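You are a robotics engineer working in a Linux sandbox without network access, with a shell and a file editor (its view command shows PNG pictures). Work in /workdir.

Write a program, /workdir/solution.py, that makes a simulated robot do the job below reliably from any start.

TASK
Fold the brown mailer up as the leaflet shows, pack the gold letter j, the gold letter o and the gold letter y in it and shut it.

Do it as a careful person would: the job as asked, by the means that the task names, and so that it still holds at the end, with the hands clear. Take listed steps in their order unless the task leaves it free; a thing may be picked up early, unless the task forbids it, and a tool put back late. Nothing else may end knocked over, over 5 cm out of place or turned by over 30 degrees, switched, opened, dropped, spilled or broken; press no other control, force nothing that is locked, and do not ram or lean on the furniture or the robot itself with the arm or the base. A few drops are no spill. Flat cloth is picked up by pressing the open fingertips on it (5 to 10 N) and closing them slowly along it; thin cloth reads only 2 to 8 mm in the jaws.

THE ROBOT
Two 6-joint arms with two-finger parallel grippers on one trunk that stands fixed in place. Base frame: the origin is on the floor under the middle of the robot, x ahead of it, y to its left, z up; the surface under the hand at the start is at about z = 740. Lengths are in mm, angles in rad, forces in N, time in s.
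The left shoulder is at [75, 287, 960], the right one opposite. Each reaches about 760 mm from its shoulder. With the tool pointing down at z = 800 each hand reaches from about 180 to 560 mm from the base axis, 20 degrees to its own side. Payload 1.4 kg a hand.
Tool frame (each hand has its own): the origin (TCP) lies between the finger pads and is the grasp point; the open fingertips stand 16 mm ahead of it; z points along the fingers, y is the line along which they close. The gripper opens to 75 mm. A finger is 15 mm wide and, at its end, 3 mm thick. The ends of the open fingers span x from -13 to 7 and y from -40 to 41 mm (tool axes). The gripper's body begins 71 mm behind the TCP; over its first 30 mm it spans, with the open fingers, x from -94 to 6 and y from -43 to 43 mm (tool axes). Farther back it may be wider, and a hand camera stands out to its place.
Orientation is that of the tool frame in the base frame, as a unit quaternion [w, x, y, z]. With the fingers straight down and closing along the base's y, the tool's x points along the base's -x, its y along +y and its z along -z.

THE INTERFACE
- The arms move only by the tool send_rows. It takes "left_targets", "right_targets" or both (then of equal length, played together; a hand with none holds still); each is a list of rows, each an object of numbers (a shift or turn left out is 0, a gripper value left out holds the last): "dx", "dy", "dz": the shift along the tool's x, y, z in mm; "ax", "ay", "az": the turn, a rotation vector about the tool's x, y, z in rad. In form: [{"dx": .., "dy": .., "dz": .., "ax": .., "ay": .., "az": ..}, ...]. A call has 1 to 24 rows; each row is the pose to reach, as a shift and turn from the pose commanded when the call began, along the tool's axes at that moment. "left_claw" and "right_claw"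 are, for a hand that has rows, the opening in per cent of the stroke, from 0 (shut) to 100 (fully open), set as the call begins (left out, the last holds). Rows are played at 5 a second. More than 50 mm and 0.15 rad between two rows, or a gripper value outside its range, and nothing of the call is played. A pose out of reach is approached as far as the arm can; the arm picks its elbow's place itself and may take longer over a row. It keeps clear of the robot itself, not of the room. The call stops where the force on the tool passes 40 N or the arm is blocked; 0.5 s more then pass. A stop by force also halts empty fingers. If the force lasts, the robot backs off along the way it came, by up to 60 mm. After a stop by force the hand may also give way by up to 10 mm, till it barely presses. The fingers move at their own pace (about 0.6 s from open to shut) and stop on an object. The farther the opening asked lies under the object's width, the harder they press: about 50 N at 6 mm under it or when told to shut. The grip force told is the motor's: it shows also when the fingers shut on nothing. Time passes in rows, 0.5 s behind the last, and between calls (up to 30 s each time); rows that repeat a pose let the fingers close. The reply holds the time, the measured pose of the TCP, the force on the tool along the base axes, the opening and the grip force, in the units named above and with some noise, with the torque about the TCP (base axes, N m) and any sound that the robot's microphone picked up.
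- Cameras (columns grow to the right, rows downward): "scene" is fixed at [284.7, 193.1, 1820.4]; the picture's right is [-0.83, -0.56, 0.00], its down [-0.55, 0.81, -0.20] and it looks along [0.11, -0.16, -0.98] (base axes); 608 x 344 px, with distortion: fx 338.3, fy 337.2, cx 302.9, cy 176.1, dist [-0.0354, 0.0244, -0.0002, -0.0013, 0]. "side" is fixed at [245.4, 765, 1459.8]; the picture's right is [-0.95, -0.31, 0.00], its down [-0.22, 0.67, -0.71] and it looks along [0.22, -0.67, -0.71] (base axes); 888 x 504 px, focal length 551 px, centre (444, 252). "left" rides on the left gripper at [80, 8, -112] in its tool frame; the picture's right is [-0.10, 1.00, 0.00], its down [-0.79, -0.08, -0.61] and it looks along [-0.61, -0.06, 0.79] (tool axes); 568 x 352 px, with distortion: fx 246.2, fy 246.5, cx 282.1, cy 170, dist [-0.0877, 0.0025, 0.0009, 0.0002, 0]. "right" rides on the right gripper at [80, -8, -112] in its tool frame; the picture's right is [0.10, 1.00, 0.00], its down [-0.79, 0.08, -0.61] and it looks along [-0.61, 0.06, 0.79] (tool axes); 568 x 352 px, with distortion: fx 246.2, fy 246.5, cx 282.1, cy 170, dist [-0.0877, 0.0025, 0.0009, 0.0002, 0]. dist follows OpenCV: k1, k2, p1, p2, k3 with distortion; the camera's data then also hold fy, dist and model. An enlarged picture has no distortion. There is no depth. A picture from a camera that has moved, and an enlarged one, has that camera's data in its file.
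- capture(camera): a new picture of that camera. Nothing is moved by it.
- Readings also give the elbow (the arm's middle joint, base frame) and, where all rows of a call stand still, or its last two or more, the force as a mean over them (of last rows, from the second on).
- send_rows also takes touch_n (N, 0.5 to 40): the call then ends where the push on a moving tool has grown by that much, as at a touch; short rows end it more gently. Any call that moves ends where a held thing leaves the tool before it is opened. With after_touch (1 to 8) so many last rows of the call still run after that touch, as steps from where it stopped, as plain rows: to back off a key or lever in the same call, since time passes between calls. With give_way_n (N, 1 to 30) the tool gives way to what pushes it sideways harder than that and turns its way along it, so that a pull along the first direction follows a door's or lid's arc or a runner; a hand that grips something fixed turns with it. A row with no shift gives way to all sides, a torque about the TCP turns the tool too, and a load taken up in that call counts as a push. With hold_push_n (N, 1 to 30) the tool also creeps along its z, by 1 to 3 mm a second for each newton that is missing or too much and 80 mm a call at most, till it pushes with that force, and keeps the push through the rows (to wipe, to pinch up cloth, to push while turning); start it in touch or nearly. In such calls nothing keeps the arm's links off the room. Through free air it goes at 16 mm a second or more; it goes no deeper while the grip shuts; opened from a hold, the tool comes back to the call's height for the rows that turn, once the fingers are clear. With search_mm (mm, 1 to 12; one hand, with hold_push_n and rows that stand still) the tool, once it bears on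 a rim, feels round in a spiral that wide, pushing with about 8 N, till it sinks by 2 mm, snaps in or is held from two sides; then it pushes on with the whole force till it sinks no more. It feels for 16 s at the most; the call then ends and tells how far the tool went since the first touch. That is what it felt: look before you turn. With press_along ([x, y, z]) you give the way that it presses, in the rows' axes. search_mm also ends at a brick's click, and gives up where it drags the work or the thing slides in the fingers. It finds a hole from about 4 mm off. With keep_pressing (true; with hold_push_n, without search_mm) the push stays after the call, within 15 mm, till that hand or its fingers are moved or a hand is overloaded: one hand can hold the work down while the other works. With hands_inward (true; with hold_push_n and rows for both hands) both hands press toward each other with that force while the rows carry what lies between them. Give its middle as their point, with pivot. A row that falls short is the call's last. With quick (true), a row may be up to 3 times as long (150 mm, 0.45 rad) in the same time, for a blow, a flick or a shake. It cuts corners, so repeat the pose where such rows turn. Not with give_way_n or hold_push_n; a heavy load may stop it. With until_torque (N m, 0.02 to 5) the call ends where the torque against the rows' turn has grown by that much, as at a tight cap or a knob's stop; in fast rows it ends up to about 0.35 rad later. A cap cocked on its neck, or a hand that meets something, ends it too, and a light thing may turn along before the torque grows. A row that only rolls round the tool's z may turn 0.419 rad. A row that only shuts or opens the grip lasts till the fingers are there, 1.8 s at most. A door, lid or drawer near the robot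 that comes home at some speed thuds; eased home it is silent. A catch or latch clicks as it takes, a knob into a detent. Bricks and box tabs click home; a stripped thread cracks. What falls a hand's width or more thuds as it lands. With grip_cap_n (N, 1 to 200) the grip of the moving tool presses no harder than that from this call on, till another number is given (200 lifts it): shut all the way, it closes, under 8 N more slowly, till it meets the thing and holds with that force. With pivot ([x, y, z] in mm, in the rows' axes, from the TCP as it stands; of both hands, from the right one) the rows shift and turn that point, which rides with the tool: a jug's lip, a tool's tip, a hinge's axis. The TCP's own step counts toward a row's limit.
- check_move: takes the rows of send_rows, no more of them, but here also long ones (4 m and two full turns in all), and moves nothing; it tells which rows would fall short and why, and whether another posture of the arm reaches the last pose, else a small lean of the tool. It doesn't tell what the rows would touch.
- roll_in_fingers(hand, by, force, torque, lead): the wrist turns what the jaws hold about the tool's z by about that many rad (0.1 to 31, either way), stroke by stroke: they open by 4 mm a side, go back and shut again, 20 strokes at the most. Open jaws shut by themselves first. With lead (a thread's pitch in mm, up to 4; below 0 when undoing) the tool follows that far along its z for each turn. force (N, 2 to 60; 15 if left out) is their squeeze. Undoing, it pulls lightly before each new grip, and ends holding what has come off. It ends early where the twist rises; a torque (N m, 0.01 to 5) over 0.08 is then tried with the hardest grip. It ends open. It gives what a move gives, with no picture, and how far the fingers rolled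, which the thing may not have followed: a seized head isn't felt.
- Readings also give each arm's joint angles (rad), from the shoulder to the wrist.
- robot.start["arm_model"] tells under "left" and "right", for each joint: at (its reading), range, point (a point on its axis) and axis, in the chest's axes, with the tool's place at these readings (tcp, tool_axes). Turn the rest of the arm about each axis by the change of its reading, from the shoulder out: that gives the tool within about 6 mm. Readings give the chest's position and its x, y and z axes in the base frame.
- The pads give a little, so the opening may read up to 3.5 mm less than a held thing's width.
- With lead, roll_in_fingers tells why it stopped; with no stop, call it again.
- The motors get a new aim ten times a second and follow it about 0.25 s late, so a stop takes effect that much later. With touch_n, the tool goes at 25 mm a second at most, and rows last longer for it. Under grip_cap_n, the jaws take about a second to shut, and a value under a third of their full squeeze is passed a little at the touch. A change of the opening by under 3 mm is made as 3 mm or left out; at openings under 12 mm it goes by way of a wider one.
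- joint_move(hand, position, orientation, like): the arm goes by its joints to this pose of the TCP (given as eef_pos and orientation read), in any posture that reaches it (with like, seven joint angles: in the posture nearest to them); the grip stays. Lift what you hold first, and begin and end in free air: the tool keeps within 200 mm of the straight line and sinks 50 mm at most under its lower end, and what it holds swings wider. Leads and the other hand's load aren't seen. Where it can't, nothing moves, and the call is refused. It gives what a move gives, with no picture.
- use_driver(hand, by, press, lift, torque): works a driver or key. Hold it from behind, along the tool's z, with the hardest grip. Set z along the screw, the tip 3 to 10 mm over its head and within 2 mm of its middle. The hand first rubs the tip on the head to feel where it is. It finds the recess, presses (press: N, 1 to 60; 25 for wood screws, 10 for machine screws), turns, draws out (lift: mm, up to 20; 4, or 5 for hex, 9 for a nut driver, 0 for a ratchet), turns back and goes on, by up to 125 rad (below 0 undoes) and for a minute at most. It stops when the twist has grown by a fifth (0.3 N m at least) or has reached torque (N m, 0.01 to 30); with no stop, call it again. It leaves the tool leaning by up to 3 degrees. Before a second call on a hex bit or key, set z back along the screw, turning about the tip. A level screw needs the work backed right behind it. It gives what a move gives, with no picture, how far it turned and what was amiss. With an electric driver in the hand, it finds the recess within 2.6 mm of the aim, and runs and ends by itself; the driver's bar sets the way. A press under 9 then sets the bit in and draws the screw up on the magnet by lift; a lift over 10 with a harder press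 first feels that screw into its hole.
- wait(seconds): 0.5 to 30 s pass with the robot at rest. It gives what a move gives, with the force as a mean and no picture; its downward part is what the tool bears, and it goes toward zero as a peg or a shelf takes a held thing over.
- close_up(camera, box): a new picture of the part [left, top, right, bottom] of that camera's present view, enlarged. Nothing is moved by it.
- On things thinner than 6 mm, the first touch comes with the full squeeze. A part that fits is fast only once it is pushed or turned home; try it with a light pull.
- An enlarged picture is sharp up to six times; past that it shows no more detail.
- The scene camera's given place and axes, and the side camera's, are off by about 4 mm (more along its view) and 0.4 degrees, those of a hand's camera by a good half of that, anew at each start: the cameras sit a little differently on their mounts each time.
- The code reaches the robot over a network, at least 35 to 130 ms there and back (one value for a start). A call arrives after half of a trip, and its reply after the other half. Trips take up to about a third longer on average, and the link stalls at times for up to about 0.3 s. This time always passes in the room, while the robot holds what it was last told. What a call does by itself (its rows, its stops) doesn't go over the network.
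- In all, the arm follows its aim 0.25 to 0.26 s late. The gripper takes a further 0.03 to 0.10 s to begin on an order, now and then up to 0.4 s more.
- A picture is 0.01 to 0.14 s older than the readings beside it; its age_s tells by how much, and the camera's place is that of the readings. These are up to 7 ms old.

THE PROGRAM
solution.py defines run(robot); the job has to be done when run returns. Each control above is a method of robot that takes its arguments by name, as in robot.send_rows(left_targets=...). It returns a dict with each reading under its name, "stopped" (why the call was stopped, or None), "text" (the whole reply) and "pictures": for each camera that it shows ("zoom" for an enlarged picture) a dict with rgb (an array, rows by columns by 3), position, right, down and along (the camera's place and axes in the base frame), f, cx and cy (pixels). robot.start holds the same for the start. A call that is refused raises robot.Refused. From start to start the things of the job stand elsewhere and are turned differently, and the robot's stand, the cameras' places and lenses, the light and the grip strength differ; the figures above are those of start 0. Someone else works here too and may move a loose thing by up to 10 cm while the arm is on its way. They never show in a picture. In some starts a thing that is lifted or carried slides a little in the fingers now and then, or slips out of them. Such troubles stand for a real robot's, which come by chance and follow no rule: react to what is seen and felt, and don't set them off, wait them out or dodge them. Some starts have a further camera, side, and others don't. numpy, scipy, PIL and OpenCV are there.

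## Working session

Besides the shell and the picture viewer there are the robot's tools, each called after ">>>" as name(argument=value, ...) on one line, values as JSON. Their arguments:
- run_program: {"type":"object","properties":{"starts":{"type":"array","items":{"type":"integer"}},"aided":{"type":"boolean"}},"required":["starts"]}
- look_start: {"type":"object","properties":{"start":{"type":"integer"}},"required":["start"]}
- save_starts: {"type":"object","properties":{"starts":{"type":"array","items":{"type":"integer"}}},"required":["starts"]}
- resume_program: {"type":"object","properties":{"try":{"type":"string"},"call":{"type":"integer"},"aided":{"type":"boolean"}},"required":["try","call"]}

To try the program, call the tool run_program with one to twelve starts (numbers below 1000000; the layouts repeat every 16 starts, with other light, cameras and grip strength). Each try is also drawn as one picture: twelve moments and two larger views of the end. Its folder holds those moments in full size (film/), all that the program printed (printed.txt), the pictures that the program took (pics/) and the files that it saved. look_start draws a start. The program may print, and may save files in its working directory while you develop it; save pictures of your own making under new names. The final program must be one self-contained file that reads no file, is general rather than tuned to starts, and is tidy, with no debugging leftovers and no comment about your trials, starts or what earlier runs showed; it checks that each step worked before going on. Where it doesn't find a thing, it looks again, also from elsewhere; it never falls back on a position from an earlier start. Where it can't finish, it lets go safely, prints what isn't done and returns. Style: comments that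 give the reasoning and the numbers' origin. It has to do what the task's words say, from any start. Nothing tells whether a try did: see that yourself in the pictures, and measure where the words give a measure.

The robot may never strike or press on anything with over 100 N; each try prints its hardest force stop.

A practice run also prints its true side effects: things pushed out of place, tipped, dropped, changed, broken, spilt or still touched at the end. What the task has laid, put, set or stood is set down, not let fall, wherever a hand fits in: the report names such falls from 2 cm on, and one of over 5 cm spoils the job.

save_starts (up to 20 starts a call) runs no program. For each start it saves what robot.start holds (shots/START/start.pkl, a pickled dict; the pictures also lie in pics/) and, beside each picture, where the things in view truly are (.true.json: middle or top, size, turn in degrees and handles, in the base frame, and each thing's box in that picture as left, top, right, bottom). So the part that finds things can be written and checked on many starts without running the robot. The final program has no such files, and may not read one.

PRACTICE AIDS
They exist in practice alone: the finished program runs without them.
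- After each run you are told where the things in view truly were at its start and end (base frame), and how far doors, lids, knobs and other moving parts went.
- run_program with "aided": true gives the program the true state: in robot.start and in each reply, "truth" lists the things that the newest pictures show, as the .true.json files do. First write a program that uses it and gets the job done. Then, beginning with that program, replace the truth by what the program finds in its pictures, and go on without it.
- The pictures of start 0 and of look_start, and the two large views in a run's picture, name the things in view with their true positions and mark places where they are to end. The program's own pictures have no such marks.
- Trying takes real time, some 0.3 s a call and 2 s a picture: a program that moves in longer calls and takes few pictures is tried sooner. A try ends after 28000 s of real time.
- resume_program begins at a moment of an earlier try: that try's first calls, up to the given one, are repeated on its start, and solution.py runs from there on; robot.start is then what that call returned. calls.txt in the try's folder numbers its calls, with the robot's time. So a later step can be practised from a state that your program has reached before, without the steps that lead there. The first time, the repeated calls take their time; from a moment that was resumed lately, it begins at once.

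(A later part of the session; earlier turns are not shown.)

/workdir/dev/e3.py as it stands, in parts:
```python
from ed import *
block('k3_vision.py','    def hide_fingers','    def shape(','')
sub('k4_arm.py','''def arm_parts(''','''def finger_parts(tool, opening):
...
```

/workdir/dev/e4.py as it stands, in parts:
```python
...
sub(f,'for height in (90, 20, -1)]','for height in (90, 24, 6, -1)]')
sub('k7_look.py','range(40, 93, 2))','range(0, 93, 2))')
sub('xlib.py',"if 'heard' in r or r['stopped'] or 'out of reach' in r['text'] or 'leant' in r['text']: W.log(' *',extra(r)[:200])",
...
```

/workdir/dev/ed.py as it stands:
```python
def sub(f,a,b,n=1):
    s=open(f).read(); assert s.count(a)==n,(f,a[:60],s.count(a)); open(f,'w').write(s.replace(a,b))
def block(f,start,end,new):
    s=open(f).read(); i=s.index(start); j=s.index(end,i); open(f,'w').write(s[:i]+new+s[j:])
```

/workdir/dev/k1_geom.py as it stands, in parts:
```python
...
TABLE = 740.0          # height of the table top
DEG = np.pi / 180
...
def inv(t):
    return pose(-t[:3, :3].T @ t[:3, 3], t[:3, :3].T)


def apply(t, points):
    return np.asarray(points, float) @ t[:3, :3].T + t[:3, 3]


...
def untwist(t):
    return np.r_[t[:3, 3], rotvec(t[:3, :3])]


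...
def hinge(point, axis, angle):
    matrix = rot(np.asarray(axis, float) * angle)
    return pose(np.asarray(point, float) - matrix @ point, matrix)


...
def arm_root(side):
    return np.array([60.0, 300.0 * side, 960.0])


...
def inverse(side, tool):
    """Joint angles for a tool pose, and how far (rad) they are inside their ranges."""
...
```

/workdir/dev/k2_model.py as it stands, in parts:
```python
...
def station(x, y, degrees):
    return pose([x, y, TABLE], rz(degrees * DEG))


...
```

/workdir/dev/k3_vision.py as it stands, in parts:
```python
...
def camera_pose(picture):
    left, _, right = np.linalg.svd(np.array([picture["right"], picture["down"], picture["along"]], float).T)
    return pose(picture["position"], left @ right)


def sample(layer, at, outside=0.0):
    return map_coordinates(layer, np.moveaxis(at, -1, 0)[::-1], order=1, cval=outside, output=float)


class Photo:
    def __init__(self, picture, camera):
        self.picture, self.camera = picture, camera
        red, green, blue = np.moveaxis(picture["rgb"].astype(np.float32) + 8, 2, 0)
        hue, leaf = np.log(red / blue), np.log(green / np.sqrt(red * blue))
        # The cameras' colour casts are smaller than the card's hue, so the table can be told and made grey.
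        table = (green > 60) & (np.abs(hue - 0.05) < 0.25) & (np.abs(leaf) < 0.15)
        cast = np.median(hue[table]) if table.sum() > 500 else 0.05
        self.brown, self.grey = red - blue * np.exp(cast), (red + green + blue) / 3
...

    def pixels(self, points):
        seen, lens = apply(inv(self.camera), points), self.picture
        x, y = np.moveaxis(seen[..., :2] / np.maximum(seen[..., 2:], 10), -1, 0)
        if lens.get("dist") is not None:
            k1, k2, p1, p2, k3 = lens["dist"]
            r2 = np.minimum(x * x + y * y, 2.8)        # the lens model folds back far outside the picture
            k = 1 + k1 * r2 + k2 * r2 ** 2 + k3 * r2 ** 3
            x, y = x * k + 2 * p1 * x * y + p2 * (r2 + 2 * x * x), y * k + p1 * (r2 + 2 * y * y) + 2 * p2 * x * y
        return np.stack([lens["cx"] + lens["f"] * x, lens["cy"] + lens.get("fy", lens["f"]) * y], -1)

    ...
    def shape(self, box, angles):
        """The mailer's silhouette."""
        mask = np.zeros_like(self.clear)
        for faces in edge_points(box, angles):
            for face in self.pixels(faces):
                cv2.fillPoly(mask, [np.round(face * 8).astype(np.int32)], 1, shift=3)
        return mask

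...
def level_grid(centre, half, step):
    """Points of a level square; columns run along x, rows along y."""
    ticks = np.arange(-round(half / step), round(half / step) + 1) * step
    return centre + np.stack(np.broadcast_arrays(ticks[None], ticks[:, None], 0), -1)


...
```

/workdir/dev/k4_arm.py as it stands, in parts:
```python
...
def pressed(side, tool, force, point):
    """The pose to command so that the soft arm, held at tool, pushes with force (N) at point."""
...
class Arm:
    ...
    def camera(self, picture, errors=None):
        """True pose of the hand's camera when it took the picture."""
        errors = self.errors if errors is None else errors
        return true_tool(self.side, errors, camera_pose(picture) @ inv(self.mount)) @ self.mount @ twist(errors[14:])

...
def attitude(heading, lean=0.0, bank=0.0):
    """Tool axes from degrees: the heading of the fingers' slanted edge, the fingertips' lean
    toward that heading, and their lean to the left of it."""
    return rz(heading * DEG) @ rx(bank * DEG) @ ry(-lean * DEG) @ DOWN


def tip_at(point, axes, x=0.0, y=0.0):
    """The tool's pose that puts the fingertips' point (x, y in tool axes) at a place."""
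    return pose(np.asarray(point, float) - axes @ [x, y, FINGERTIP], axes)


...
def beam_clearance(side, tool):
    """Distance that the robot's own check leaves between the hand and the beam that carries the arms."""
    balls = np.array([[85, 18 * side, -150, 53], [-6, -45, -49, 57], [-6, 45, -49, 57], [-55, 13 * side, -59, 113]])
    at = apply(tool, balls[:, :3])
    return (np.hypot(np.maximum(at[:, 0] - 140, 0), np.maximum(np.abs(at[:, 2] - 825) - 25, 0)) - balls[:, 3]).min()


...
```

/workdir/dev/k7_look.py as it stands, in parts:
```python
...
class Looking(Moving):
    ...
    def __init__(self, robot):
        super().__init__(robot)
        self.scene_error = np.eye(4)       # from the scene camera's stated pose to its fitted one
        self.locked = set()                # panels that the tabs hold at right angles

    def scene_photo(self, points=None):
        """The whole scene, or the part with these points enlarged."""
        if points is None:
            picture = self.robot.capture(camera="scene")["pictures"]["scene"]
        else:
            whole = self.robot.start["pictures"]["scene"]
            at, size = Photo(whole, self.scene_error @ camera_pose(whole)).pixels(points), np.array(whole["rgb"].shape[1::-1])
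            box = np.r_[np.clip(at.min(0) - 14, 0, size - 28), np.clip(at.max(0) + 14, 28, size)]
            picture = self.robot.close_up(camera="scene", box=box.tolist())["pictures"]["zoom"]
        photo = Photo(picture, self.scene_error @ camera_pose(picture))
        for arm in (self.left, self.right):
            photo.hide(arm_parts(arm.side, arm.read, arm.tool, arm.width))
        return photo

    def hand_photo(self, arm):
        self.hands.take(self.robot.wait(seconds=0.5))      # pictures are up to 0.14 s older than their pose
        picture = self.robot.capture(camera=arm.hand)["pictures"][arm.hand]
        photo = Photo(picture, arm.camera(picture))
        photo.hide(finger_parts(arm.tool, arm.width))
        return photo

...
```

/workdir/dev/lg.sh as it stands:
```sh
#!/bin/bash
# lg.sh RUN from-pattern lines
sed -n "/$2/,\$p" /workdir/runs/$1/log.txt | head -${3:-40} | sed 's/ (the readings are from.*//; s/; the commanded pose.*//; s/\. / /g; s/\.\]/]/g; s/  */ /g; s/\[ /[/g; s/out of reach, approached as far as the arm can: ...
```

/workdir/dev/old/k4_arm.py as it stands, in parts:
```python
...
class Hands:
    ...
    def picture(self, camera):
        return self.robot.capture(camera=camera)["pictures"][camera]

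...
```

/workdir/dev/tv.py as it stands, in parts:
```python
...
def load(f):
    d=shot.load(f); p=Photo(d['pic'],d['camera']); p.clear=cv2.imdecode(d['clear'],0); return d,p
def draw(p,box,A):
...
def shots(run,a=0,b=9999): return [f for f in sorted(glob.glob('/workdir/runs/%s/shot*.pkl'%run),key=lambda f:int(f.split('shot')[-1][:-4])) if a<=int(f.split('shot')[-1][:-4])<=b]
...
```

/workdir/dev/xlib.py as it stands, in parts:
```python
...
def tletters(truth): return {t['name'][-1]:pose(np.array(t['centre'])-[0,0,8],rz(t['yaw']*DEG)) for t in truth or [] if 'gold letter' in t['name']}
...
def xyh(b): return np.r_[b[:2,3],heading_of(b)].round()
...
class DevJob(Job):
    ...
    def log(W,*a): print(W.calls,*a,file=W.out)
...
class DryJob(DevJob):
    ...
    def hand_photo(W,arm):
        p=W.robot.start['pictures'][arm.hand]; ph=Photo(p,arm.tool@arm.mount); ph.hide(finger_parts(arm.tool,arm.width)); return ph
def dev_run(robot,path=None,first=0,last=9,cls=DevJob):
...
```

```bash
cd /workdir/dev; cat > t9.py <<'E'
from tv import *
np.set_printoptions(precision=2)
for side,box in ((1,station(388,190,22)),(1,station(400,190,22)),(1,station(388,175,22)),(1,station(388,190,15)),(-1,station(382,168,22)),(-1,station(370,150,22)),(-1,station(382,150,15))):
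  print(side,xyh(box))
  for lean in (37,30):
    for N,bank in ((0,0),(19,0),(25,0),(19,8)):
        spot=np.array([-35,side*95,79.]); slant=(spot-apply(inv(box),arm_root(side)))*[1,1,0]/1400
        tool=box@hinge(np.array([0,side*95,48.]),U,side*bank*DEG)@tip_at([22-(37-lean),side*95,16],attitude(0,lean))
        c=pressed(side,tool,N*box[:3,:3]@(np.array([0,0,-1])+slant),apply(box,spot)); q,m=inverse(side,c)
        print('  ',lean,N,bank,q,'m %.2f beam %.0f'%(m,beam_clearance(side,c)),untwist(inv(tool)@c)[3:].round(2),(c[:3,3]-tool[:3,3]).round())
E
python3 t9.py; python3 - <<'E'
import pickle,sys
sys.path.insert(0,'/workdir/dev')
import numpy as np, glob
np.set_printoptions(precision=2,suppress=True,linewidth=200)
for f in sorted(glob.glob('/workdir/runs/056_start*/cal_*.pkl')):
    d=pickle.load(open(f,'rb')); print(f[23:26],d['arms']['left']['errors'][:11],d['arms']['right']['errors'][[3,4,5,6]])
E
grep -c "out of reach" /workdir/runs/056_start*/calls.txt; sed -n 325,327p /workdir/runs/056_start136/calls.txt | cut -c1-300
```

```text
1 [388. 190.  22.]
   37 0 0 [-0.17  0.27  2.63 -0.33 -0.32 -0.46] m 0.42 beam 17 [-0.  0. -0.] [0. 0. 0.]
   37 19 0 [-0.17  0.32  2.65 -0.3  -0.31 -0.47] m 0.40 beam -2 [-0.03  0.1   0.03] [-28.   2. -21.]
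   37 25 0 [-0.17  0.34  2.66 -0.28 -0.3  -0.47] m 0.39 beam -9 [-0.05  0.13  0.03] [-37.   3. -27.]
   37 19 8 [-0.23  0.35  2.59 -0.21 -0.42 -0.48] m 0.46 beam 5 [0.   0.08 0.01] [-21.  -2. -19.]
   30 0 0 [-0.14  0.27  2.54 -0.13 -0.25 -0.46] m 0.51 beam 22 [0. 0. 0.] [0. 0. 0.]
   30 19 0 [-0.14  0.32  2.56 -0.13 -0.25 -0.47] m 0.49 beam 8 [-0.03  0.06  0.01] [-20.   2. -18.]
   30 25 0 [-0.14  0.33  2.57 -0.13 -0.25 -0.48] m 0.48 beam 4 [-0.04  0.09  0.01] [-27.   3. -23.]
   30 19 8 [-0.21  0.36  2.49 -0.05 -0.36 -0.5 ] m 0.56 beam 17 [ 0.    0.05 -0.01] [-13.  -3. -17.]
1 [400. 190.  22.]
   37 0 0 [-0.16  0.3   2.58 -0.32 -0.32 -0.45] m 0.47 beam 29 [ 0. -0.  0.] [0. 0. 0.]
   37 19 0 [-0.16  0.35  2.61 -0.28 -0.3  -0.46] m 0.44 beam 10 [-0.03  0.1   0.02] [-28.   2. -22.]
   37 25 0 [-0.16  0.37  2.61 -0.27 -0.3  -0.46] m 0.44 beam 3 [-0.04  0.13  0.03] [-37.   3. -28.]
   37 19 8 [-0.22  0.39  2.54 -0.2  -0.41 -0.47] m 0.51 beam 17 [0.   0.08 0.01] [-21.  -2. -21.]
   30 0 0 [-0.13  0.3   2.49 -0.12 -0.25 -0.46] m 0.56 beam 34 [-0.  0.  0.] [-0.  0. -0.]
   30 19 0 [-0.13  0.35  2.52 -0.12 -0.25 -0.47] m 0.53 beam 20 [-0.03  0.07  0.01] [-20.   2. -19.]
   30 25 0 [-0.13  0.37  2.52 -0.12 -0.25 -0.47] m 0.53 beam 16 [-0.04  0.09  0.01] [-27.   3. -24.]
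   30 19 8 [-0.2   0.39  2.45 -0.04 -0.36 -0.49] m 0.60 beam 28 [ 0.01  0.05 -0.01] [-13.  -3. -18.]
1 [388. 175.  22.]
   37 0 0 [-0.23  0.28  2.61 -0.3  -0.35 -0.51] m 0.44 beam 17 [-0.  0.  0.] [-0. -0.  0.]
   37 19 0 [-0.23  0.33  2.64 -0.27 -0.34 -0.52] m 0.41 beam -2 [-0.04  0.09  0.03] [-27.   4. -21.]
   37 25 0 [-0.23  0.34  2.64 -0.26 -0.33 -0.52] m 0.41 beam -8 [-0.05  0.12  0.03] [-36.   5. -27.]
   37 19 8 [-0.29  0.36  2.56 -0.18 -0.44 -0.53] m 0.49 beam 6 [0.   0.08 0.01] [-20.  -1. -19.]
   30 0 0 [-0.2   0.28  2.53 -0.11 -0.28 -0.52] m 0.52 beam 22 [0. 0. 0.] [0. 0. 0.]
   30 19 0 [-0.2   0.33  2.55 -0.11 -0.28 -0.53] m 0.50 beam 8 [-0.03  0.06  0.01] [-20.   3. -18.]
   30 25 0 [-0.2   0.34  2.56 -0.11 -0.27 -0.53] m 0.49 beam 4 [-0.04  0.08  0.01] [-26.   4. -23.]
   30 19 8 [-0.26  0.37  2.47 -0.03 -0.38 -0.56] m 0.58 beam 17 [ 0.    0.05 -0.01] [-12.  -2. -17.]
1 [388. 190.  15.]
   37 0 0 [-0.13  0.29  2.61 -0.37 -0.23 -0.31] m 0.44 beam 25 [-0. -0. -0.] [ 0.  0. -0.]
   37 19 0 [-0.13  0.34  2.63 -0.33 -0.22 -0.32] m 0.42 beam 4 [-0.03  0.11  0.02] [-30.   2. -22.]
   37 25 0 [-0.13  0.36  2.64 -0.32 -0.22 -0.32] m 0.41 beam -3 [-0.03  0.14  0.03] [-40.   3. -29.]
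   37 19 8 [-0.19  0.37  2.59 -0.27 -0.34 -0.32] m 0.46 beam 10 [0.01 0.09 0.01] [-24.  -2. -21.]
   30 0 0 [-0.1   0.29  2.52 -0.16 -0.18 -0.32] m 0.53 beam 29 [ 0. -0. -0.] [0. 0. 0.]
   30 19 0 [-0.1   0.34  2.54 -0.16 -0.18 -0.33] m 0.51 beam 15 [-0.02  0.07  0.01] [-21.   2. -19.]
   30 25 0 [-0.1   0.36  2.55 -0.15 -0.18 -0.33] m 0.50 beam 10 [-0.03  0.1   0.01] [-28.   2. -24.]
   30 19 8 [-0.17  0.37  2.49 -0.1  -0.3  -0.35] m 0.56 beam 21 [ 0.01  0.06 -0.01] [-16.  -3. -18.]
-1 [382. 168.  22.]
   37 0 0 [0.86 0.88 1.52 0.16 0.28 0.39] m 0.68 beam 96 [ 0. -0. -0.] [0. 0. 0.]
   37 19 0 [0.86 0.97 1.56 0.15 0.27 0.41] m 0.72 beam 79 [ 0.04  0.12 -0.02] [-24. -24. -57.]
   37 25 0 [0.86 1.   1.57 0.15 0.26 0.41] m 0.73 beam 74 [ 0.05  0.15 -0.03] [-32. -32. -74.]
   37 19 8 [0.9  1.01 1.47 0.23 0.36 0.38] m 0.63 beam 78 [-0.    0.1  -0.01] [-23. -16. -57.]
   30 0 0 [0.85 0.92 1.37 0.37 0.23 0.41] m 0.54 beam 100 [0. 0. 0.] [0. 0. 0.]
   30 19 0 [0.85 1.02 1.41 0.33 0.22 0.42] m 0.57 beam 89 [ 0.03  0.08 -0.  ] [-16. -17. -54.]
   30 25 0 [0.85 1.05 1.42 0.31 0.22 0.43] m 0.58 beam 84 [ 0.04  0.1  -0.01] [-22. -23. -71.]
   30 19 8 [0.89 1.07 1.31 0.41 0.32 0.42] m 0.48 beam 86 [-0.    0.07  0.01] [-15.  -9. -54.]
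-1 [370. 150.  22.]
   37 0 0 [0.86 0.81 1.65 0.09 0.28 0.39] m 0.82 beam 84 [-0.  0. -0.] [0. 0. 0.]
   37 19 0 [0.86 0.9  1.69 0.09 0.27 0.4 ] m 0.86 beam 68 [ 0.04  0.12 -0.02] [-23. -23. -53.]
   37 25 0 [0.86 0.93 1.7  0.09 0.26 0.4 ] m 0.88 beam 62 [ 0.05  0.15 -0.03] [-32. -32. -68.]
   37 19 8 [0.89 0.94 1.61 0.16 0.36 0.38] m 0.78 beam 66 [-0.    0.1  -0.01] [-22. -16. -52.]
   30 0 0 [0.84 0.85 1.52 0.3  0.22 0.4 ] m 0.68 beam 88 [ 0.  0. -0.] [ 0.  0. -0.]
   30 19 0 [0.84 0.94 1.56 0.26 0.22 0.42] m 0.72 beam 77 [ 0.03  0.08 -0.  ] [-16. -17. -50.]
   30 25 0 [0.84 0.96 1.57 0.25 0.22 0.42] m 0.73 beam 73 [ 0.04  0.1  -0.01] [-22. -23. -65.]
   30 19 8 [0.88 0.98 1.46 0.34 0.32 0.41] m 0.62 beam 74 [-0.01  0.07  0.01] [-15.  -9. -50.]
-1 [382. 150.  15.]
   37 0 0 [0.86 0.82 1.63 0.14 0.35 0.5 ] m 0.80 beam 77 [-0. -0.  0.] [0. 0. 0.]
   37 19 0 [0.86 0.91 1.67 0.13 0.33 0.52] m 0.84 beam 61 [ 0.04  0.11 -0.02] [-23. -22. -52.]
   37 25 0 [0.86 0.93 1.68 0.13 0.33 0.52] m 0.85 beam 56 [ 0.05  0.14 -0.03] [-31. -29. -68.]
   37 19 8 [0.9  0.95 1.57 0.23 0.42 0.5 ] m 0.73 beam 62 [ 0.    0.09 -0.01] [-20. -13. -51.]
   30 0 0 [0.84 0.85 1.51 0.33 0.28 0.52] m 0.67 beam 82 [-0.  0. -0.] [0. 0. 0.]
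   30 19 0 [0.84 0.94 1.54 0.29 0.28 0.54] m 0.70 beam 71 [ 0.04  0.07 -0.  ] [-15. -16. -49.]
   30 25 0 [0.84 0.97 1.55 0.28 0.28 0.54] m 0.71 beam 67 [ 0.05  0.09 -0.01] [-21. -21. -64.]
   30 19 8 [0.88 1.   1.43 0.4  0.37 0.54] m 0.59 beam 70 [-0.    0.06  0.01] [-13.  -7. -49.]
130 [-0.01  0.01 -0.01  0.04 -0.02  0.03 15.87  1.25 -0.7  -0.01 -0.01] [-0.04 -0.   -0.   -2.17]
132 [ -0.01   0.01  -0.02  -0.08  -0.03  -0.04 -21.29  -5.63   2.14  -0.01  -0.  ] [-0.05 -0.01  0.05 -9.35]
133 [  0.     0.02  -0.02  -0.04   0.    -0.04 -21.26   2.36   0.29  -0.01  -0.02] [ -0.06   0.02   0.02 -29.91]
134 [ 0.01  0.01 -0.01  0.06  0.01 -0.02 23.64  7.16 -0.64  0.   -0.01] [-0.01 -0.04 -0.05  8.29]
135 [-0.01  0.01 -0.01  0.   -0.04 -0.03 -6.26  1.97 -2.02 -0.   -0.01] [ -0.03   0.01   0.01 -12.2 ]
136 [ 0.01 -0.    0.02  0.13  0.02 -0.01 39.84  3.35 -3.57  0.01 -0.  ] [-0.02 -0.01  0.04 -1.35]
137 [  0.     0.01  -0.02  -0.    -0.02  -0.09 -11.85   0.8   -1.67  -0.    -0.01] [ -0.01   0.     0.13 -11.9 ]
138 [ 0.    0.02 -0.01 -0.02  0.   -0.   -3.55 -1.89 -0.68 -0.   -0.02] [ 0.03 -0.01 -0.03  3.82]
140 [-0.02  0.01 -0.02 -0.   -0.04  0.02 -4.96 -5.42  1.24 -0.   -0.01] [-0.01  0.04  0.07 -9.91]
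142 [ 0.01  0.01 -0.01  0.05  0.01  0.   12.14 -1.94 -2.04 -0.   -0.01] [ 0.03  0.02 -0.05 15.01]
143 [  0.01   0.02  -0.01  -0.07   0.02  -0.02 -16.23  -7.69  -0.12  -0.    -0.02] [ 0.06 -0.02  0.06 17.08]
/workdir/runs/056_start129/calls.txt:0
/workdir/runs/056_start130/calls.txt:0
/workdir/runs/056_start132/calls.txt:0
/workdir/runs/056_start133/calls.txt:0
/workdir/runs/056_start134/calls.txt:0
/workdir/runs/056_start135/calls.txt:0
/workdir/runs/056_start136/calls.txt:0
/workdir/runs/056_start137/calls.txt:0
/workdir/runs/056_start138/calls.txt:0
/workdir/runs/056_start140/calls.txt:0
/workdir/runs/056_start142/calls.txt:0
/workdir/runs/056_start143/calls.txt:0
325 618.9 s send_rows
326 620.1 s send_rows
327 621.8 s send_rows
```

```bash
cd /workdir; dev/lg.sh 056_start135 "kept cal" 16 150; echo; dev/lg.sh 056_start134 "kept stand_first" 10 150; echo; dev/lg.sh 056_start138 "kept build_right" 26 190; grep -h "leant" runs/05[56]*/log.txt | cut -c1-150; grep -B0 -E "sighting|blocked" runs/056_start133/log.txt | tail -9 | cut -c1-150
```

```text
54 == kept cal t=90 box[323 174 0] t0 
65 raised l [94 105 4] F [-0 2 11] w 4.0 Lbe=0
75 raised l [96 105 9] F [-0 1 14] w 17.6 Lbe=0
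85 raised l [95 106 5] F [2 1 10] w 4.2 Lbe=0
87 !! retreat Setback("a panel's end slips from the finger") ['stand_first_ear', 'straddle'] box[323 174 0] t0 
96 survey [323 174 0] Lbe=16/0
108 raised l [95 112 24] F [-2 1 19] w 47.6 Lbe=51
115 over l [89 53 10] F [-0 1 3] w 0.0 Lbe=172
120 survey [323 174 0] Lbe=90/89
120 == kept stand_first_ear t=224 box[323 174 0] t0 Lbe=89
138 raised l [-13 201 28] F [-1 1 18] w 66.4 Li=46
144 look moved [1.3 -3.6 0.3] err [0.3 0.8 -0.2] share 1.00 281
151 raised l [6 -202 29] F [-0 -0 14] w 64.8 Ri=46
162 raised l [96 -110 24] F [1 -2 18] w 49.6 Rbe=51
173 raised l [-86 -111 24] F [2 0 17] w 50.0 Rfe=51
178 look moved [-4.1 3.5 -0.9] err [0.4 0.1 -0.3] share 1.00 285

77 == kept stand_first_ear t=140 box[310 126 -12] t0 
86 look moved [-2.3 -4.2 -0.5] err [0.3 -1.3 -0.3] share 0.96 226
91 * | stopped in row 2 (left hand): the force on the tool passed its limit at 40 N
96 raised l [-11 202 29] F [-0 -1 22] w 64.6 Li=48
102 look moved [2.4 -3.5 0.6] err [0.6 -0.9 -0.7] share 1.00 281
109 raised l [3 -205 30] F [0 1 19] w 63.1 Ri=47
114 look moved [0.4 3.3 -0.2] err [0 -1.5 -0.9] share 1.00 216
120 raised l [93 -107 4] F [1 -2 9] w 0.9 Rbe=-0
124 look moved [1 5.9 0.3] err [0.2 -0.7 -0.6] share 1.00 215
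131 raised l [94 -115 24] F [3 -1 17] w 46.0 Rbe=51

380 == kept build_right_wall t=726 box[380 147 -0] t0 Lt=91 Lfe=90 Lo=90 Li=89 Lbe=90
384 letters y 0.95 [469 -267 -108] e[1 2 1] j 0.94 [635 -325 -110] e[1 2 -1] o 0.94 [552 -296 -110] e[2 2 -1] 
384 plan j 1.3 slot -54 w15 lean 25 r [-209 -688 240] F [0 1 -0] w 25.8 
388 seen b 0.91 [633 -327 -108] e[-1 0 1] t 0.95 [641 -329 -110] e[7 -2 -1] 
393 grip j r [275 -493 8] F [2 -0 2] w 6.5 
398 * the right forearm leant on something, up to 6 N | ['reach', 'follow', 'go']
400 down j r [1 -32 7] F [1 1 1] w 6.5 
402 plan o 1.9 slot 0 w45 lean 25 r [-1 -36 97] F [-1 -2 -1] w 25.5 
402 travel tight {'room': 6, 'a': 11, 'b': 91, 'tried': 36}
406 seen b 0.84 [551 -298 -106] e[0 0 3] t 0.89 [560 -299 -106] e[9 -1 3] 
411 grip o r [189 -445 9] F [-1 -0 3] w 26.5 
412 travel tight {'room': 3, 'a': 23, 'b': 3, 'tried': 47}
418 down o r [26 0 16] F [-1 -2 2] w 26.5 
420 plan y 1.8 slot 54 w15 lean 25 r [24 1 106] F [3 6 1] w 55.4 
420 travel tight {'room': 6, 'a': 7, 'b': 91, 'tried': 31}
423 seen b 0.89 [470 -269 -110] e[1 0 -1] t 0.93 [481 -273 -108] e[12 -4 1] 
428 grip y r [96 -413 10] F [-1 -0 5] w 9.5 
429 travel tight {'room': 3, 'a': 23, 'b': 0, 'tried': 47}
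435 down y r [6 53 11] F [-2 -2 1] w 9.5 
440 survey [379 148 -1] 
446 inside y 0.94 [17 54 -89] e[0 1 0] o 0.92 [16 1 -103] e[1 1 3] j 0.85 [-13 -54 -3] e[-1 0 -3] {'j': [-13.0, -53.0, 3.0], 'o': [15.0, -0.0, 3.0], 'y': [18.0, 53.0, 3.0]}
447 == kept pack_letters t=882 box[380 148 -1] t0 Lt=91 Lfe=90 Lo=90 Li=89 Lbe=90
451 lid held l [62 52 181] F [-1 -1 1] w 2.4 box[379 148 -1] t0 Tk=-0 Lid=1
455 wing 80 r [34 -111 136] F [-0 -4 0] w 0.0 box[371 150 -2] t0 Rw=47 Lid=-1
456 wing over r [53 -43 133] F [-2 0 1] w 0.0 box[387 150 -1] t0 Rw=165 Lid=2
465 look moved [6.5 1.5 0.1] err [-1.2 0.7 0.6] share 0.96 261
350  * the left forearm leant on something, up to 10 N
332  * the left forearm leant on something, up to 20 N
333  * the left forearm leant on something, up to 24 N
334  * the left forearm leant on something, up to 23 N | hardest press of base, trunk or arm so far: 31 N
335  * the left wrist leant on something, up to 9 N | hardest press of base, trunk or arm so far: 31 N
336  * the left wrist leant on something, up to 12 N | hardest press of base, trunk or arm so far: 31 N
337  * the left wrist leant on something, up to 10 N | hardest press of base, trunk or arm so far: 31 N
338  * the left wrist leant on something, up to 10 N | hardest press of base, trunk or arm so far: 31 N
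339  * the left wrist leant on something, up to 11 N | hardest press of base, trunk or arm so far: 31 N
340  * the left wrist leant on something, up to 8 N | hardest press of base, trunk or arm so far: 31 N
341  * the left wrist leant on something, up to 5 N | hardest press of base, trunk or arm so far: 31 N
342  * the left wrist leant on something, up to 5 N | hardest press of base, trunk or arm so far: 31 N
343  * the left forearm leant on something, up to 7 N | hardest press of base, trunk or arm so far: 31 N
344  * the left forearm leant on something, up to 7 N | hardest press of base, trunk or arm so far: 31 N
308  * the left forearm leant on something, up to 13 N
309  * the left forearm leant on something, up to 10 N
310  * the left forearm leant on something, up to 9 N | stops so far: 1, the hardest at 40 N | stopped in row 4 (left hand): the force on the tool pas
398  * the right forearm leant on something, up to 6 N |  ['reach', 'follow', 'go']
--
34 sighting right 1.00 225 [-13.2 -14.  -15.7  -2.1   4.7   1.3]
37 sighting right 1.00 162 [ 7.8 -3.4 -0.9 -0.4  1.9  0.2]
40 sighting right 0.99 169 [10.5  1.6  1.7 -0.5  0.8 -0.3]
41  * | stopped in row 18 (right hand): the arm was blocked; the commanded pose is now the measured one ['<genexpr>', 'calibrate', 'travel']
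44 sighting right 1.00 150 [ 1.5 -0.6 -1.7 -0.1 -0.1  0.2]
47 sighting right 1.00 169 [-3.2  2.   0.3 -0.  -0.3  0.1]
50 sighting right 0.99 162 [ 2.1 -0.5  2.6  0.5 -0.5 -0.2]
53 sighting right 1.00 140 [-1.4 -1.1 -0.9  0.1 -0.   0.4]
```

```bash
cd /workdir; for r in runs/056_start1{30,32,34,35,36,37,38,40,42,43}; do echo -n "${r#runs/05?_start} "; grep -E " raised " $r/log.txt | head -7 | sed -E 's/.*\] w //; s/ (L|R)[a-z]+=/>/' | tr '\n' '|'; echo; done; grep -h -E "travel tight" runs/056*/log.txt | cut -d' ' -f2- | sort | uniq -c | sort -rn | head; grep -h "out of reach" runs/056*/log.txt | sed -E 's/out of reach, approached as far as the arm can//' | cut -c1-130 | head -30
```

```text
130 47.4>51|63.0>47|62.7>47|47.4>52|44.2>52|50.9>50|
132 50.8>52|63.7>47|63.7>46|41.4>52|50.8>52|49.5>52|
134 49.5>52|64.6>48|63.1>47|0.9>-0|46.0>51|50.7>52|14.2>0|
135 4.0>0|17.6>0|4.2>0|47.6>51|66.4>46|64.8>46|49.6>51|
136 52.4>52|63.8>47|0.0>0|63.4>46|45.1>52|48.3>51|48.3>51|
137 47.5>51|68.6>45|60.0>47|48.2>51|50.4>51|50.9>51|
138 53.0>52|67.3>47|61.2>47|47.3>52|0.0>-0|3.1>-0|43.9>50|
140 51.2>52|62.0>47|63.0>47|50.2>51|49.5>52|47.2>51|
142 48.9>52|62.7>47|64.7>47|45.6>52|49.6>52|53.2>51|
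143 53.0>52|65.6>46|63.8>46|0.0>-0|14.6>0|46.0>49|50.3>51|
      2  travel tight {'room': 6, 'a': 7, 'b': 91, 'tried': 31}
      2  travel tight {'room': 6, 'a': 11, 'b': 91, 'tried': 36}
      2  travel tight {'room': 6, 'a': 11, 'b': 91, 'tried': 31}
      1  travel tight {'room': 6, 'a': 7, 'b': 98, 'tried': 31}
      1  travel tight {'room': 6, 'a': 12, 'b': 88, 'tried': 30}
      1  travel tight {'room': 6, 'a': 10, 'b': 84, 'tried': 36}
      1  travel tight {'room': 5, 'a': 23, 'b': 17, 'tried': 45}
      1  travel tight {'room': 4, 'a': 12, 'b': 84, 'tried': 52}
      1  travel tight {'room': 4, 'a': 12, 'b': 69, 'tried': 55}
      1  travel tight {'room': 4, 'a': 12, 'b': 60, 'tried': 49}
446  * left hand : row 2 (row 2: joint 4 at its end (1 is at the shoulder); short by 5.0 mm and 0.017 rad) |  
315  * right hand : row 1 (row 1: the arm can't take that pose from this posture; short by 16.0 mm and 0.017 rad) |  
318  * left hand : row 16 (row 16: the arm would meet the robot's body; short by 8.0 mm and 0.0 rad) |  
310  * left hand : row 16 (row 16: the arm would meet the robot's body; short by 8.0 mm and 0.0 rad) 
325  * left hand : row 1 (row 1: the arm can't take that pose from this posture; short by 0.0 mm and 0.122 rad) 
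339  * left hand : row 1 (row 1: the arm can't take that pose from this posture; short by 0.0 mm and 0.14 rad) 
```

```bash
cd /workdir/dev; cat t2.py shot.py; cat dry.py | head -60; cat > t9.py <<'E'
from tv import *
np.set_printoptions(precision=2)
for run in sorted(glob.glob('/workdir/runs/056_start*')):
    run=run.split('/')[-1]; out=[]
    for f in shots(run,340,480):
        d=shot.load(f); T=tletters(d['truth'])
        if d['stage']!='pack_letters' or d['kind']!='right': continue
        d,p=load(f); r,g,b=np.moveaxis(p.picture['rgb']+8.,2,0); hue=np.log(r/b)-np.median(np.log(r/b)[-60:,200:370])+.045
        for n,P in T.items():
            if P[2,3]<745: continue
            ring=apply(d['G']@P,[[27*np.cos(a),33*np.sin(a),0] for a in np.arange(24)*np.pi/12]); at=p.pixels(ring); ok=sample(p.clear,at)>.9
            if ok.sum()>12: out.append('%d/%d'%(100*np.median(sample(hue,at[ok])),np.median(sample(p.grey,at[ok]))))
    print(run[-3:],out)
E
python3 t9.py
```

```text
from tv import *
import multiprocessing as mp
def one(f):
    d,p=load(f)
    if d['kind']!='zoom' or d['G'] is None or d['stage'] in('','pack_letters'): return None
    b,t=tbox(d['truth'])
    if b is None or t>1: return None
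    b=d['G']@b; A=d['angles']
    if gap(b,d['box'])>40: return None
    T=tang(d['truth'])
    if any(abs(T[n]-A.get(n,0))>15 for n in T): return None
    W=Looking.__new__(Looking); W.angles=A; W.locked=d['locked']; W.scene_photo=lambda *a:p
    out=[]
    for off in ([0,0,0],[0,14,0],[3,-22,0]):
        fit=W.fit_mailer(d['box']@pose(off),(),[IN_PLACE,ON_TABLE]); out.append(np.r_[diff(b,fit.box),fit.share*100])
    return f,d['stage'],diff(b,d['box']),out
if __name__=='__main__':
    F=[f for r in (108,111,113) for f in shots('055_start%d'%r,60,640)]
    R=[r for r in mp.Pool(2).map(one,F) if r]
    E=np.array([r[3] for r in R]); print(len(R),'rms',np.sqrt((E[...,:3]**2).mean(0)).round(2).tolist())
    for f,s,b,o in R:
        if max(np.abs(x[:2]).max() for x in o)>5 or min(x[3] for x in o)<80: print(f[-16:-4],s[:12],b.round(),*[x.round() for x in o])
import pickle,sys,cv2,numpy as np,glob
def load(f):
    d=pickle.load(open(f,'rb')); d['pic']['rgb']=cv2.imdecode(d['pic']['rgb'],1); return d
def sheet(ims,out,cols=4,cell=400):
    rows=(len(ims)+cols-1)//cols; M=np.zeros((rows*cell,cols*cell,3),np.uint8)
    for i,(t,m) in enumerate(ims):
        k=cell/max(m.shape[:2]); m=cv2.resize(np.ascontiguousarray(m),None,fx=k,fy=k,interpolation=cv2.INTER_AREA)[:cell,:cell].copy(); cv2.putText(m,str(t),(3,14),0,.5,(255,255,0),1)
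        M[i//cols*cell:i//cols*cell+m.shape[0],i%cols*cell:i%cols*cell+m.shape[1]]=m
    cv2.imwrite(out,M[...,::-1])
if __name__=='__main__':
    fs=sorted(glob.glob('/workdir/runs/%s/shot*.pkl'%sys.argv[1])); a,b=int(sys.argv[2]),int(sys.argv[3])
    fs=[f for f in fs if a<=int(f[-7:-4])<=b]
    sheet([(f[-7:-4],load(f)['pic']['rgb']) for f in fs],'/workdir/pics/m.png',int(sys.argv[4]),int(sys.argv[5])); print(len(fs),load(fs[0])['pic']['rgb'].shape)
"""Dry run of solution.py on a perfect kinematic robot: reach margins, hand-hand and hand-card clearance."""
import sys,pickle,runpy,os,traceback,builtins
sys.path.insert(0,'/workdir/dev')
from k4_arm import *
def hand_sdf(P,w):
    x,y,z=P.T; a=np.abs(y)-w/2
    th=np.maximum(3+(16-z)*.152,6.5+(-7-z)*.44)
    fin=np.max([-a,(a-th)*.92,z-16,x-7,((-6-x)*71+(z-16)*88)/113,-68-z,-94-x],0)
    box=lambda c,h: np.linalg.norm(np.maximum(np.abs(P-c)-h,0),axis=1)+np.minimum((np.abs(P-c)-h).max(1),0)
    mot=np.maximum(np.hypot(x+44,y)-32,np.abs(z+150)-70)
    return fin,np.min([box([-44,0,-76],[50,45,8]),mot,box([86,0,-120],[16,22,15]),box([30,0,-122],[50,12,7])],0)
def hand_pts(w):
    p=[]
    for s in(1,-1):
        for z in np.arange(16,-69,-7.):
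            th=max(3+(16-z)*.152,6.5+(-7-z)*.44)
            for x in np.linspace(max(-6-(16-z)*88/71,-94),7,6): p+=[[x,s*w/2,z],[x,s*(w/2+th),z]]
    p+=[[x,y,z] for x in np.linspace(-94,6,6) for y in(-45,0,45) for z in(-68,-84)]
    p+=[[-44+32*np.cos(a),32*np.sin(a),z] for a in np.arange(8)*.785 for z in np.arange(-90,-230,-20)]
    p+=[[x,y,z] for x in(20,45,70,102) for y in(-20,20) for z in(-105,-135)]
    return np.array(p)
def samples(c):
    c=np.array(c,np.float32); g=np.array([(u,v) for u in np.arange(c[:,0].min(),c[:,0].max(),4) for v in np.arange(c[:,1].min(),c[:,1].max(),4) if cv2.pointPolygonTest(c,(float(u),float(v)),False)>=0])
    e=np.concatenate([np.linspace(a,b,int(np.linalg.norm(b-a)/3)+2) for a,b in zip(c,np.roll(c,-1,0))])
    g=np.r_[g,e]; return np.c_[g,np.full(len(g),1.5)]
SAMP={n:samples(p[3]) for n,p in PANELS.items()}
class Refused(Exception): pass
WORST={}
class Fake:
    Refused=Refused; dry=True; work=None
    def __init__(s,start,reads):
        s.start=start; s.T=reads; s.n=0; s.w={'left':75,'right':75}
    def rep(s):
        s.n+=1
        r=dict(stopped=None,text='',truth=[],pictures={c:p for c,p in s.start['pictures'].items()},time_s=s.n); r['pictures']['zoom']=r['pictures']['scene']
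        st=[f.name for f in traceback.extract_stack()]; fw=max([0]+[v for k,v in dict(straddle=60,hold_wall=9,pinch=2.4,raise_wall=2.4,hold_lid=2.4,pack=10).items() if k in st and 'travel' not in st or k=='pack' and k in st])
        if 'seat_tabs' in st: r['heard']='click'
        for h,T in s.T.items():
            r.update({h+'_eef_pos':T[:3,3].tolist(),h+'_orientation':to_quaternion(T[:3,:3]),h+'_wrist_force':[0,0,0],h+'_ft_torque':[0,0,0],h+'_width':max(s.w[h],fw),h+'_grasp_force':0})
        return r
    def flag(s,kind,val,info=''):
        fr=tuple(f.lineno for f in traceback.extract_stack() if f.filename.endswith('solution.py') and f.name not in('move','play','go','g','travel','approach','run','<module>','attempt','park','reach'))
        nm=[f.name for f in traceback.extract_stack() if f.filename.endswith('solution.py') and f.name not in('move','play','go','g')][-1]
        k=(getattr(s.work,'stage',''),nm,fr[-1:],kind)
        if k not in WORST or val<WORST[k][0]: WORST[k]=(val,s.n,info)
    def chk(s,h,T):
        side=1 if h=='left' else -1; oh='left' if h=='right' else 'right'
        q,m=inverse(side,T); b=beam_clearance(side,T); o=s.T[oh]; w=np.array([[-46,0,z] for z in(-160,-178,-195)])
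        d=np.linalg.norm(apply(T,w)[:,None]-apply(o,w)[None],axis=2).min()-135
        if m<.04: s.flag(h[0]+' joint',m*100,q.round(2))
        if b<5: s.flag(h[0]+' beam',b)
        if d<5: s.flag(h[0]+' wrists',d)
        W=s.work
        if W is None: return
        A,B=(W.left,W.right) if side>0 else (W.right,W.left)
        Tt,Ot=true_tool(side,A.errors,T),true_tool(-side,B.errors,o)
        if np.linalg.norm(Tt[:3,3]-Ot[:3,3])<400:
            d=np.min(hand_sdf(apply(inv(Ot)@Tt,hand_pts(s.w[h])),s.w[oh]))
            if d<12: s.flag(h[0]+' hands',d)
        P=apply(Tt,hand_pts(s.w[h])); low=P[hand_pts(s.w[h])[:,2]<-30][:,2].min()-TABLE
129 []
130 ['5/64', '21/70', '31/76', '-6/70']
132 ['16/79', '78/66', '52/74', '87/64', '11/70', '17/67']
133 []
134 ['-7/72', '26/64', '67/64', '34/70', '18/64', '-6/69']
135 []
136 ['-6/99', '-3/82', '36/78', '-1/87', '9/69', '-5/71']
137 ['-6/74', '-5/68', '-3/77']
138 ['-7/72', '-5/93', '-5/95']
140 ['7/50', '17/66', '23/60', '-4/53']
142 ['-6/53', '-3/48', '87/80', '-5/47', '61/64', '21/58']
143 []
```

```bash
cd /workdir/dev; mkdir -p old/056; cp k*.py xlib.py old/056/; cat > e.py <<'E'
from ed import *
block('k3_vision.py','class Photo:','    def pixels','''def colours(picture):
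    """The logarithms of red over blue and of green over both."""
    red, green, blue = np.moveaxis(picture["rgb"].astype(np.float32) + 8, 2, 0)
    return np.log(red / blue), np.log(green / np.sqrt(red * blue))


def colour_cast(picture, on_hand):
    """The two logarithms of the grey table, which fills most of the scene camera's picture.  A hand's camera
    has the gripper at the foot of its picture, and that is 0.045 redder."""
    hue, leaf = colours(picture)
    if on_hand:
        rows, columns = hue.shape
        gripper = np.s_[rows * 5 // 6:, columns // 3:columns * 2 // 3]
        return np.median(hue[gripper]) - 0.045, np.median(leaf[gripper])
    grey = (picture["rgb"][..., 1] > 60) & (np.abs(hue) < 0.3) & (np.abs(leaf) < 0.15)
    return np.median(hue[grey]), np.median(leaf[grey])


class Photo:
    """A picture with its camera's true pose, and each pixel's likeness to card and to gold, from 0 to 1."""

    def __init__(self, picture, camera, cast):
        self.picture, self.camera = picture, camera
        red, green, blue = np.moveaxis(picture["rgb"].astype(np.float32) + 8, 2, 0)
        self.brown, self.grey = red - blue * np.exp(cast[0]), (red + green + blue) / 3
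        hue, leaf = (cv2.blur(layer - float(off), (2, 2)) for layer, off in zip(colours(picture), cast))
        self.card = np.clip((hue - 0.12) / 0.16, 0, 1) * np.clip((leaf + 0.07) / 0.05, 0, 1)      # not reddish wood
        self.gold = np.clip((hue - 0.7) / 0.25, 0, 1) * np.clip((leaf - 0.08) / 0.1, 0, 1)
        self.clear = np.ones(red.shape, np.uint8)      # 0 where the robot is in the way

''')
sub('k7_look.py','''        self.locked = set() ''','''        self.casts = {name: colour_cast(robot.start["pictures"][name], name != "scene") for name in ("scene", "left", "right")}
        self.locked = set() ''')
sub('k7_look.py','''            at, size = Photo(whole, self.scene_error @ camera_pose(whole)).pixels(points), np.array(whole["rgb"].shape[1::-1])
''','''            at = Photo(whole, self.scene_error @ camera_pose(whole), self.casts["scene"]).pixels(points)
            size = np.array(whole["rgb"].shape[1::-1])
''')
sub('k7_look.py','Photo(picture, self.scene_error @ camera_pose(picture))','Photo(picture, self.scene_error @ camera_pose(picture), self.casts["scene"])')
sub('k7_look.py','Photo(picture, arm.camera(picture))','Photo(picture, arm.camera(picture), self.casts[arm.hand])')
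sub('xlib.py',"Photo(p,arm.tool@arm.mount)","Photo(p,arm.tool@arm.mount,W.casts[arm.hand])")
sub('tv.py',"    d=shot.load(f); p=Photo(d['pic'],d['camera']);","""    d=shot.load(f); k={'zoom':'scene'}.get(d['kind'],d['kind']); run=os.path.dirname(f)
    if (run,k) not in CASTS:
        CASTS[run,k]=colour_cast(next(e['pic'] for e in map(shot.load,shots(os.path.basename(run))) if e['kind']==k),k!='scene')
    p=Photo(d['pic'],d['camera'],CASTS[run,k]);""")
sub('tv.py','def load(f):','CASTS={}\ndef load(f):')
E
python3 e.py; cat > t9.py <<'E'
from tv import *
import pickle
# casts from start pictures against the table's true hue; board darkness
for f in sorted(glob.glob('/workdir/shots/*/start.pkl'))+sorted(glob.glob('/workdir/runs/056*/cal_*.pkl')):
    s=pickle.load(open(f,'rb')); s=s.get('start',s); out=[]
    grid=level_grid(np.array([450,0,TABLE]),300,5)
    sc=Photo(s['pictures']['scene'],camera_pose(s['pictures']['scene']),colour_cast(s['pictures']['scene'],0))
    tab=(sample(np.abs(cv2.blur(sc.brown/sc.grey,(5,5))),sc.pixels(grid))<.08)&(np.abs(sample(sc.grey,sc.pixels(grid))/np.median(sample(sc.grey,sc.pixels(grid)))-1)<.2)
    for n in('scene','left','right'):
        P=s['pictures'][n]; c=colour_cast(P,n!='scene'); p=Photo(P,camera_pose(P),c); at=p.pixels(grid); ok=tab&(sample(p.clear,at)>.9)&(at[...,1]<(999 if n=='scene' else 200))
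        out.append('%s %d,%d e%d,%d'%(n[0],100*c[0],100*c[1],*[100*(np.median(sample(l,at[ok]))-k) if ok.sum()>50 else 99 for l,k in zip(colours(P),c)]))
    print(f.split('/')[3][-3:],P['rgb'].shape[:2],' | '.join(out))
E
python3 t9.py
```

```text
0 (352, 568) s 13,2 e0,0 | l 6,2 e2,1 | r 8,1 e1,1
1 (352, 568) s -1,2 e0,0 | l 0,1 e0,0 | r -3,2 e-1,0
10 (352, 568) s -1,2 e0,0 | l 10,1 e0,0 | r 1,0 e0,0
11 (352, 568) s -8,1 e0,0 | l -5,1 e2,0 | r -9,2 e0,0
12 (352, 568) s -2,2 e-2,0 | l 0,0 e1,0 | r -1,2 e-1,0
13 (352, 568) s 0,2 e-1,0 | l 0,0 e0,0 | r 0,2 e-2,0
14 (352, 568) s -1,1 e0,0 | l -2,3 e0,0 | r -2,5 e-5,-1
15 (352, 568) s 20,1 e0,0 | l 6,0 e1,1 | r 7,2 e0,1
2 (352, 568) s 8,4 e-1,0 | l 0,2 e1,1 | r -1,3 e2,1
3 (352, 568) s 0,1 e0,0 | l -4,1 e2,1 | r 0,1 e0,0
4 (352, 568) s -2,3 e-1,0 | l -1,2 e0,0 | r -10,4 e0,0
5 (352, 568) s -2,2 e0,0 | l -3,1 e1,1 | r -7,2 e1,1
6 (352, 568) s -4,3 e0,0 | l -8,1 e1,0 | r -9,2 e1,0
7 (352, 568) s -2,2 e-2,0 | l -1,0 e1,0 | r -6,2 e-1,0
8 (352, 568) s -5,3 e0,0 | l -2,3 e0,0 | r -6,5 e0,0
9 (352, 568) s 0,3 e0,0 | l -2,2 e0,0 | r 0,2 e0,0
130 (352, 568) s -7,-1 e0,0 | l -17,0 e1,1 | r -12,0 e0,0
132 (352, 568) s 9,2 e0,0 | l -2,3 e1,1 | r 0,4 e-1,0
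133 (352, 568) s -2,0 e0,0 | l -1,0 e1,0 | r -9,0 e1,0
134 (352, 568) s 9,4 e0,0 | l 3,4 e3,1 | r 4,4 e1,0
135 (352, 568) s 6,4 e-2,0 | l -1,4 e1,1 | r -7,4 e1,0
136 (352, 568) s -2,2 e0,0 | l 0,0 e1,1 | r 13,3 e-2,0
137 (352, 568) s 0,1 e-1,0 | l -1,1 e0,0 | r -2,0 e0,0
138 (352, 568) s 8,0 e-1,0 | l -1,0 e0,1 | r -2,1 e0,0
140 (352, 568) s -3,2 e0,0 | l -2,1 e1,1 | r -3,3 e-1,0
142 (352, 568) s -10,0 e0,0 | l -13,-2 e0,0 | r -7,0 e-1,0
143 (352, 568) s 1,4 e0,0 | l -8,5 e1,1 | r -4,5 e1,0
```

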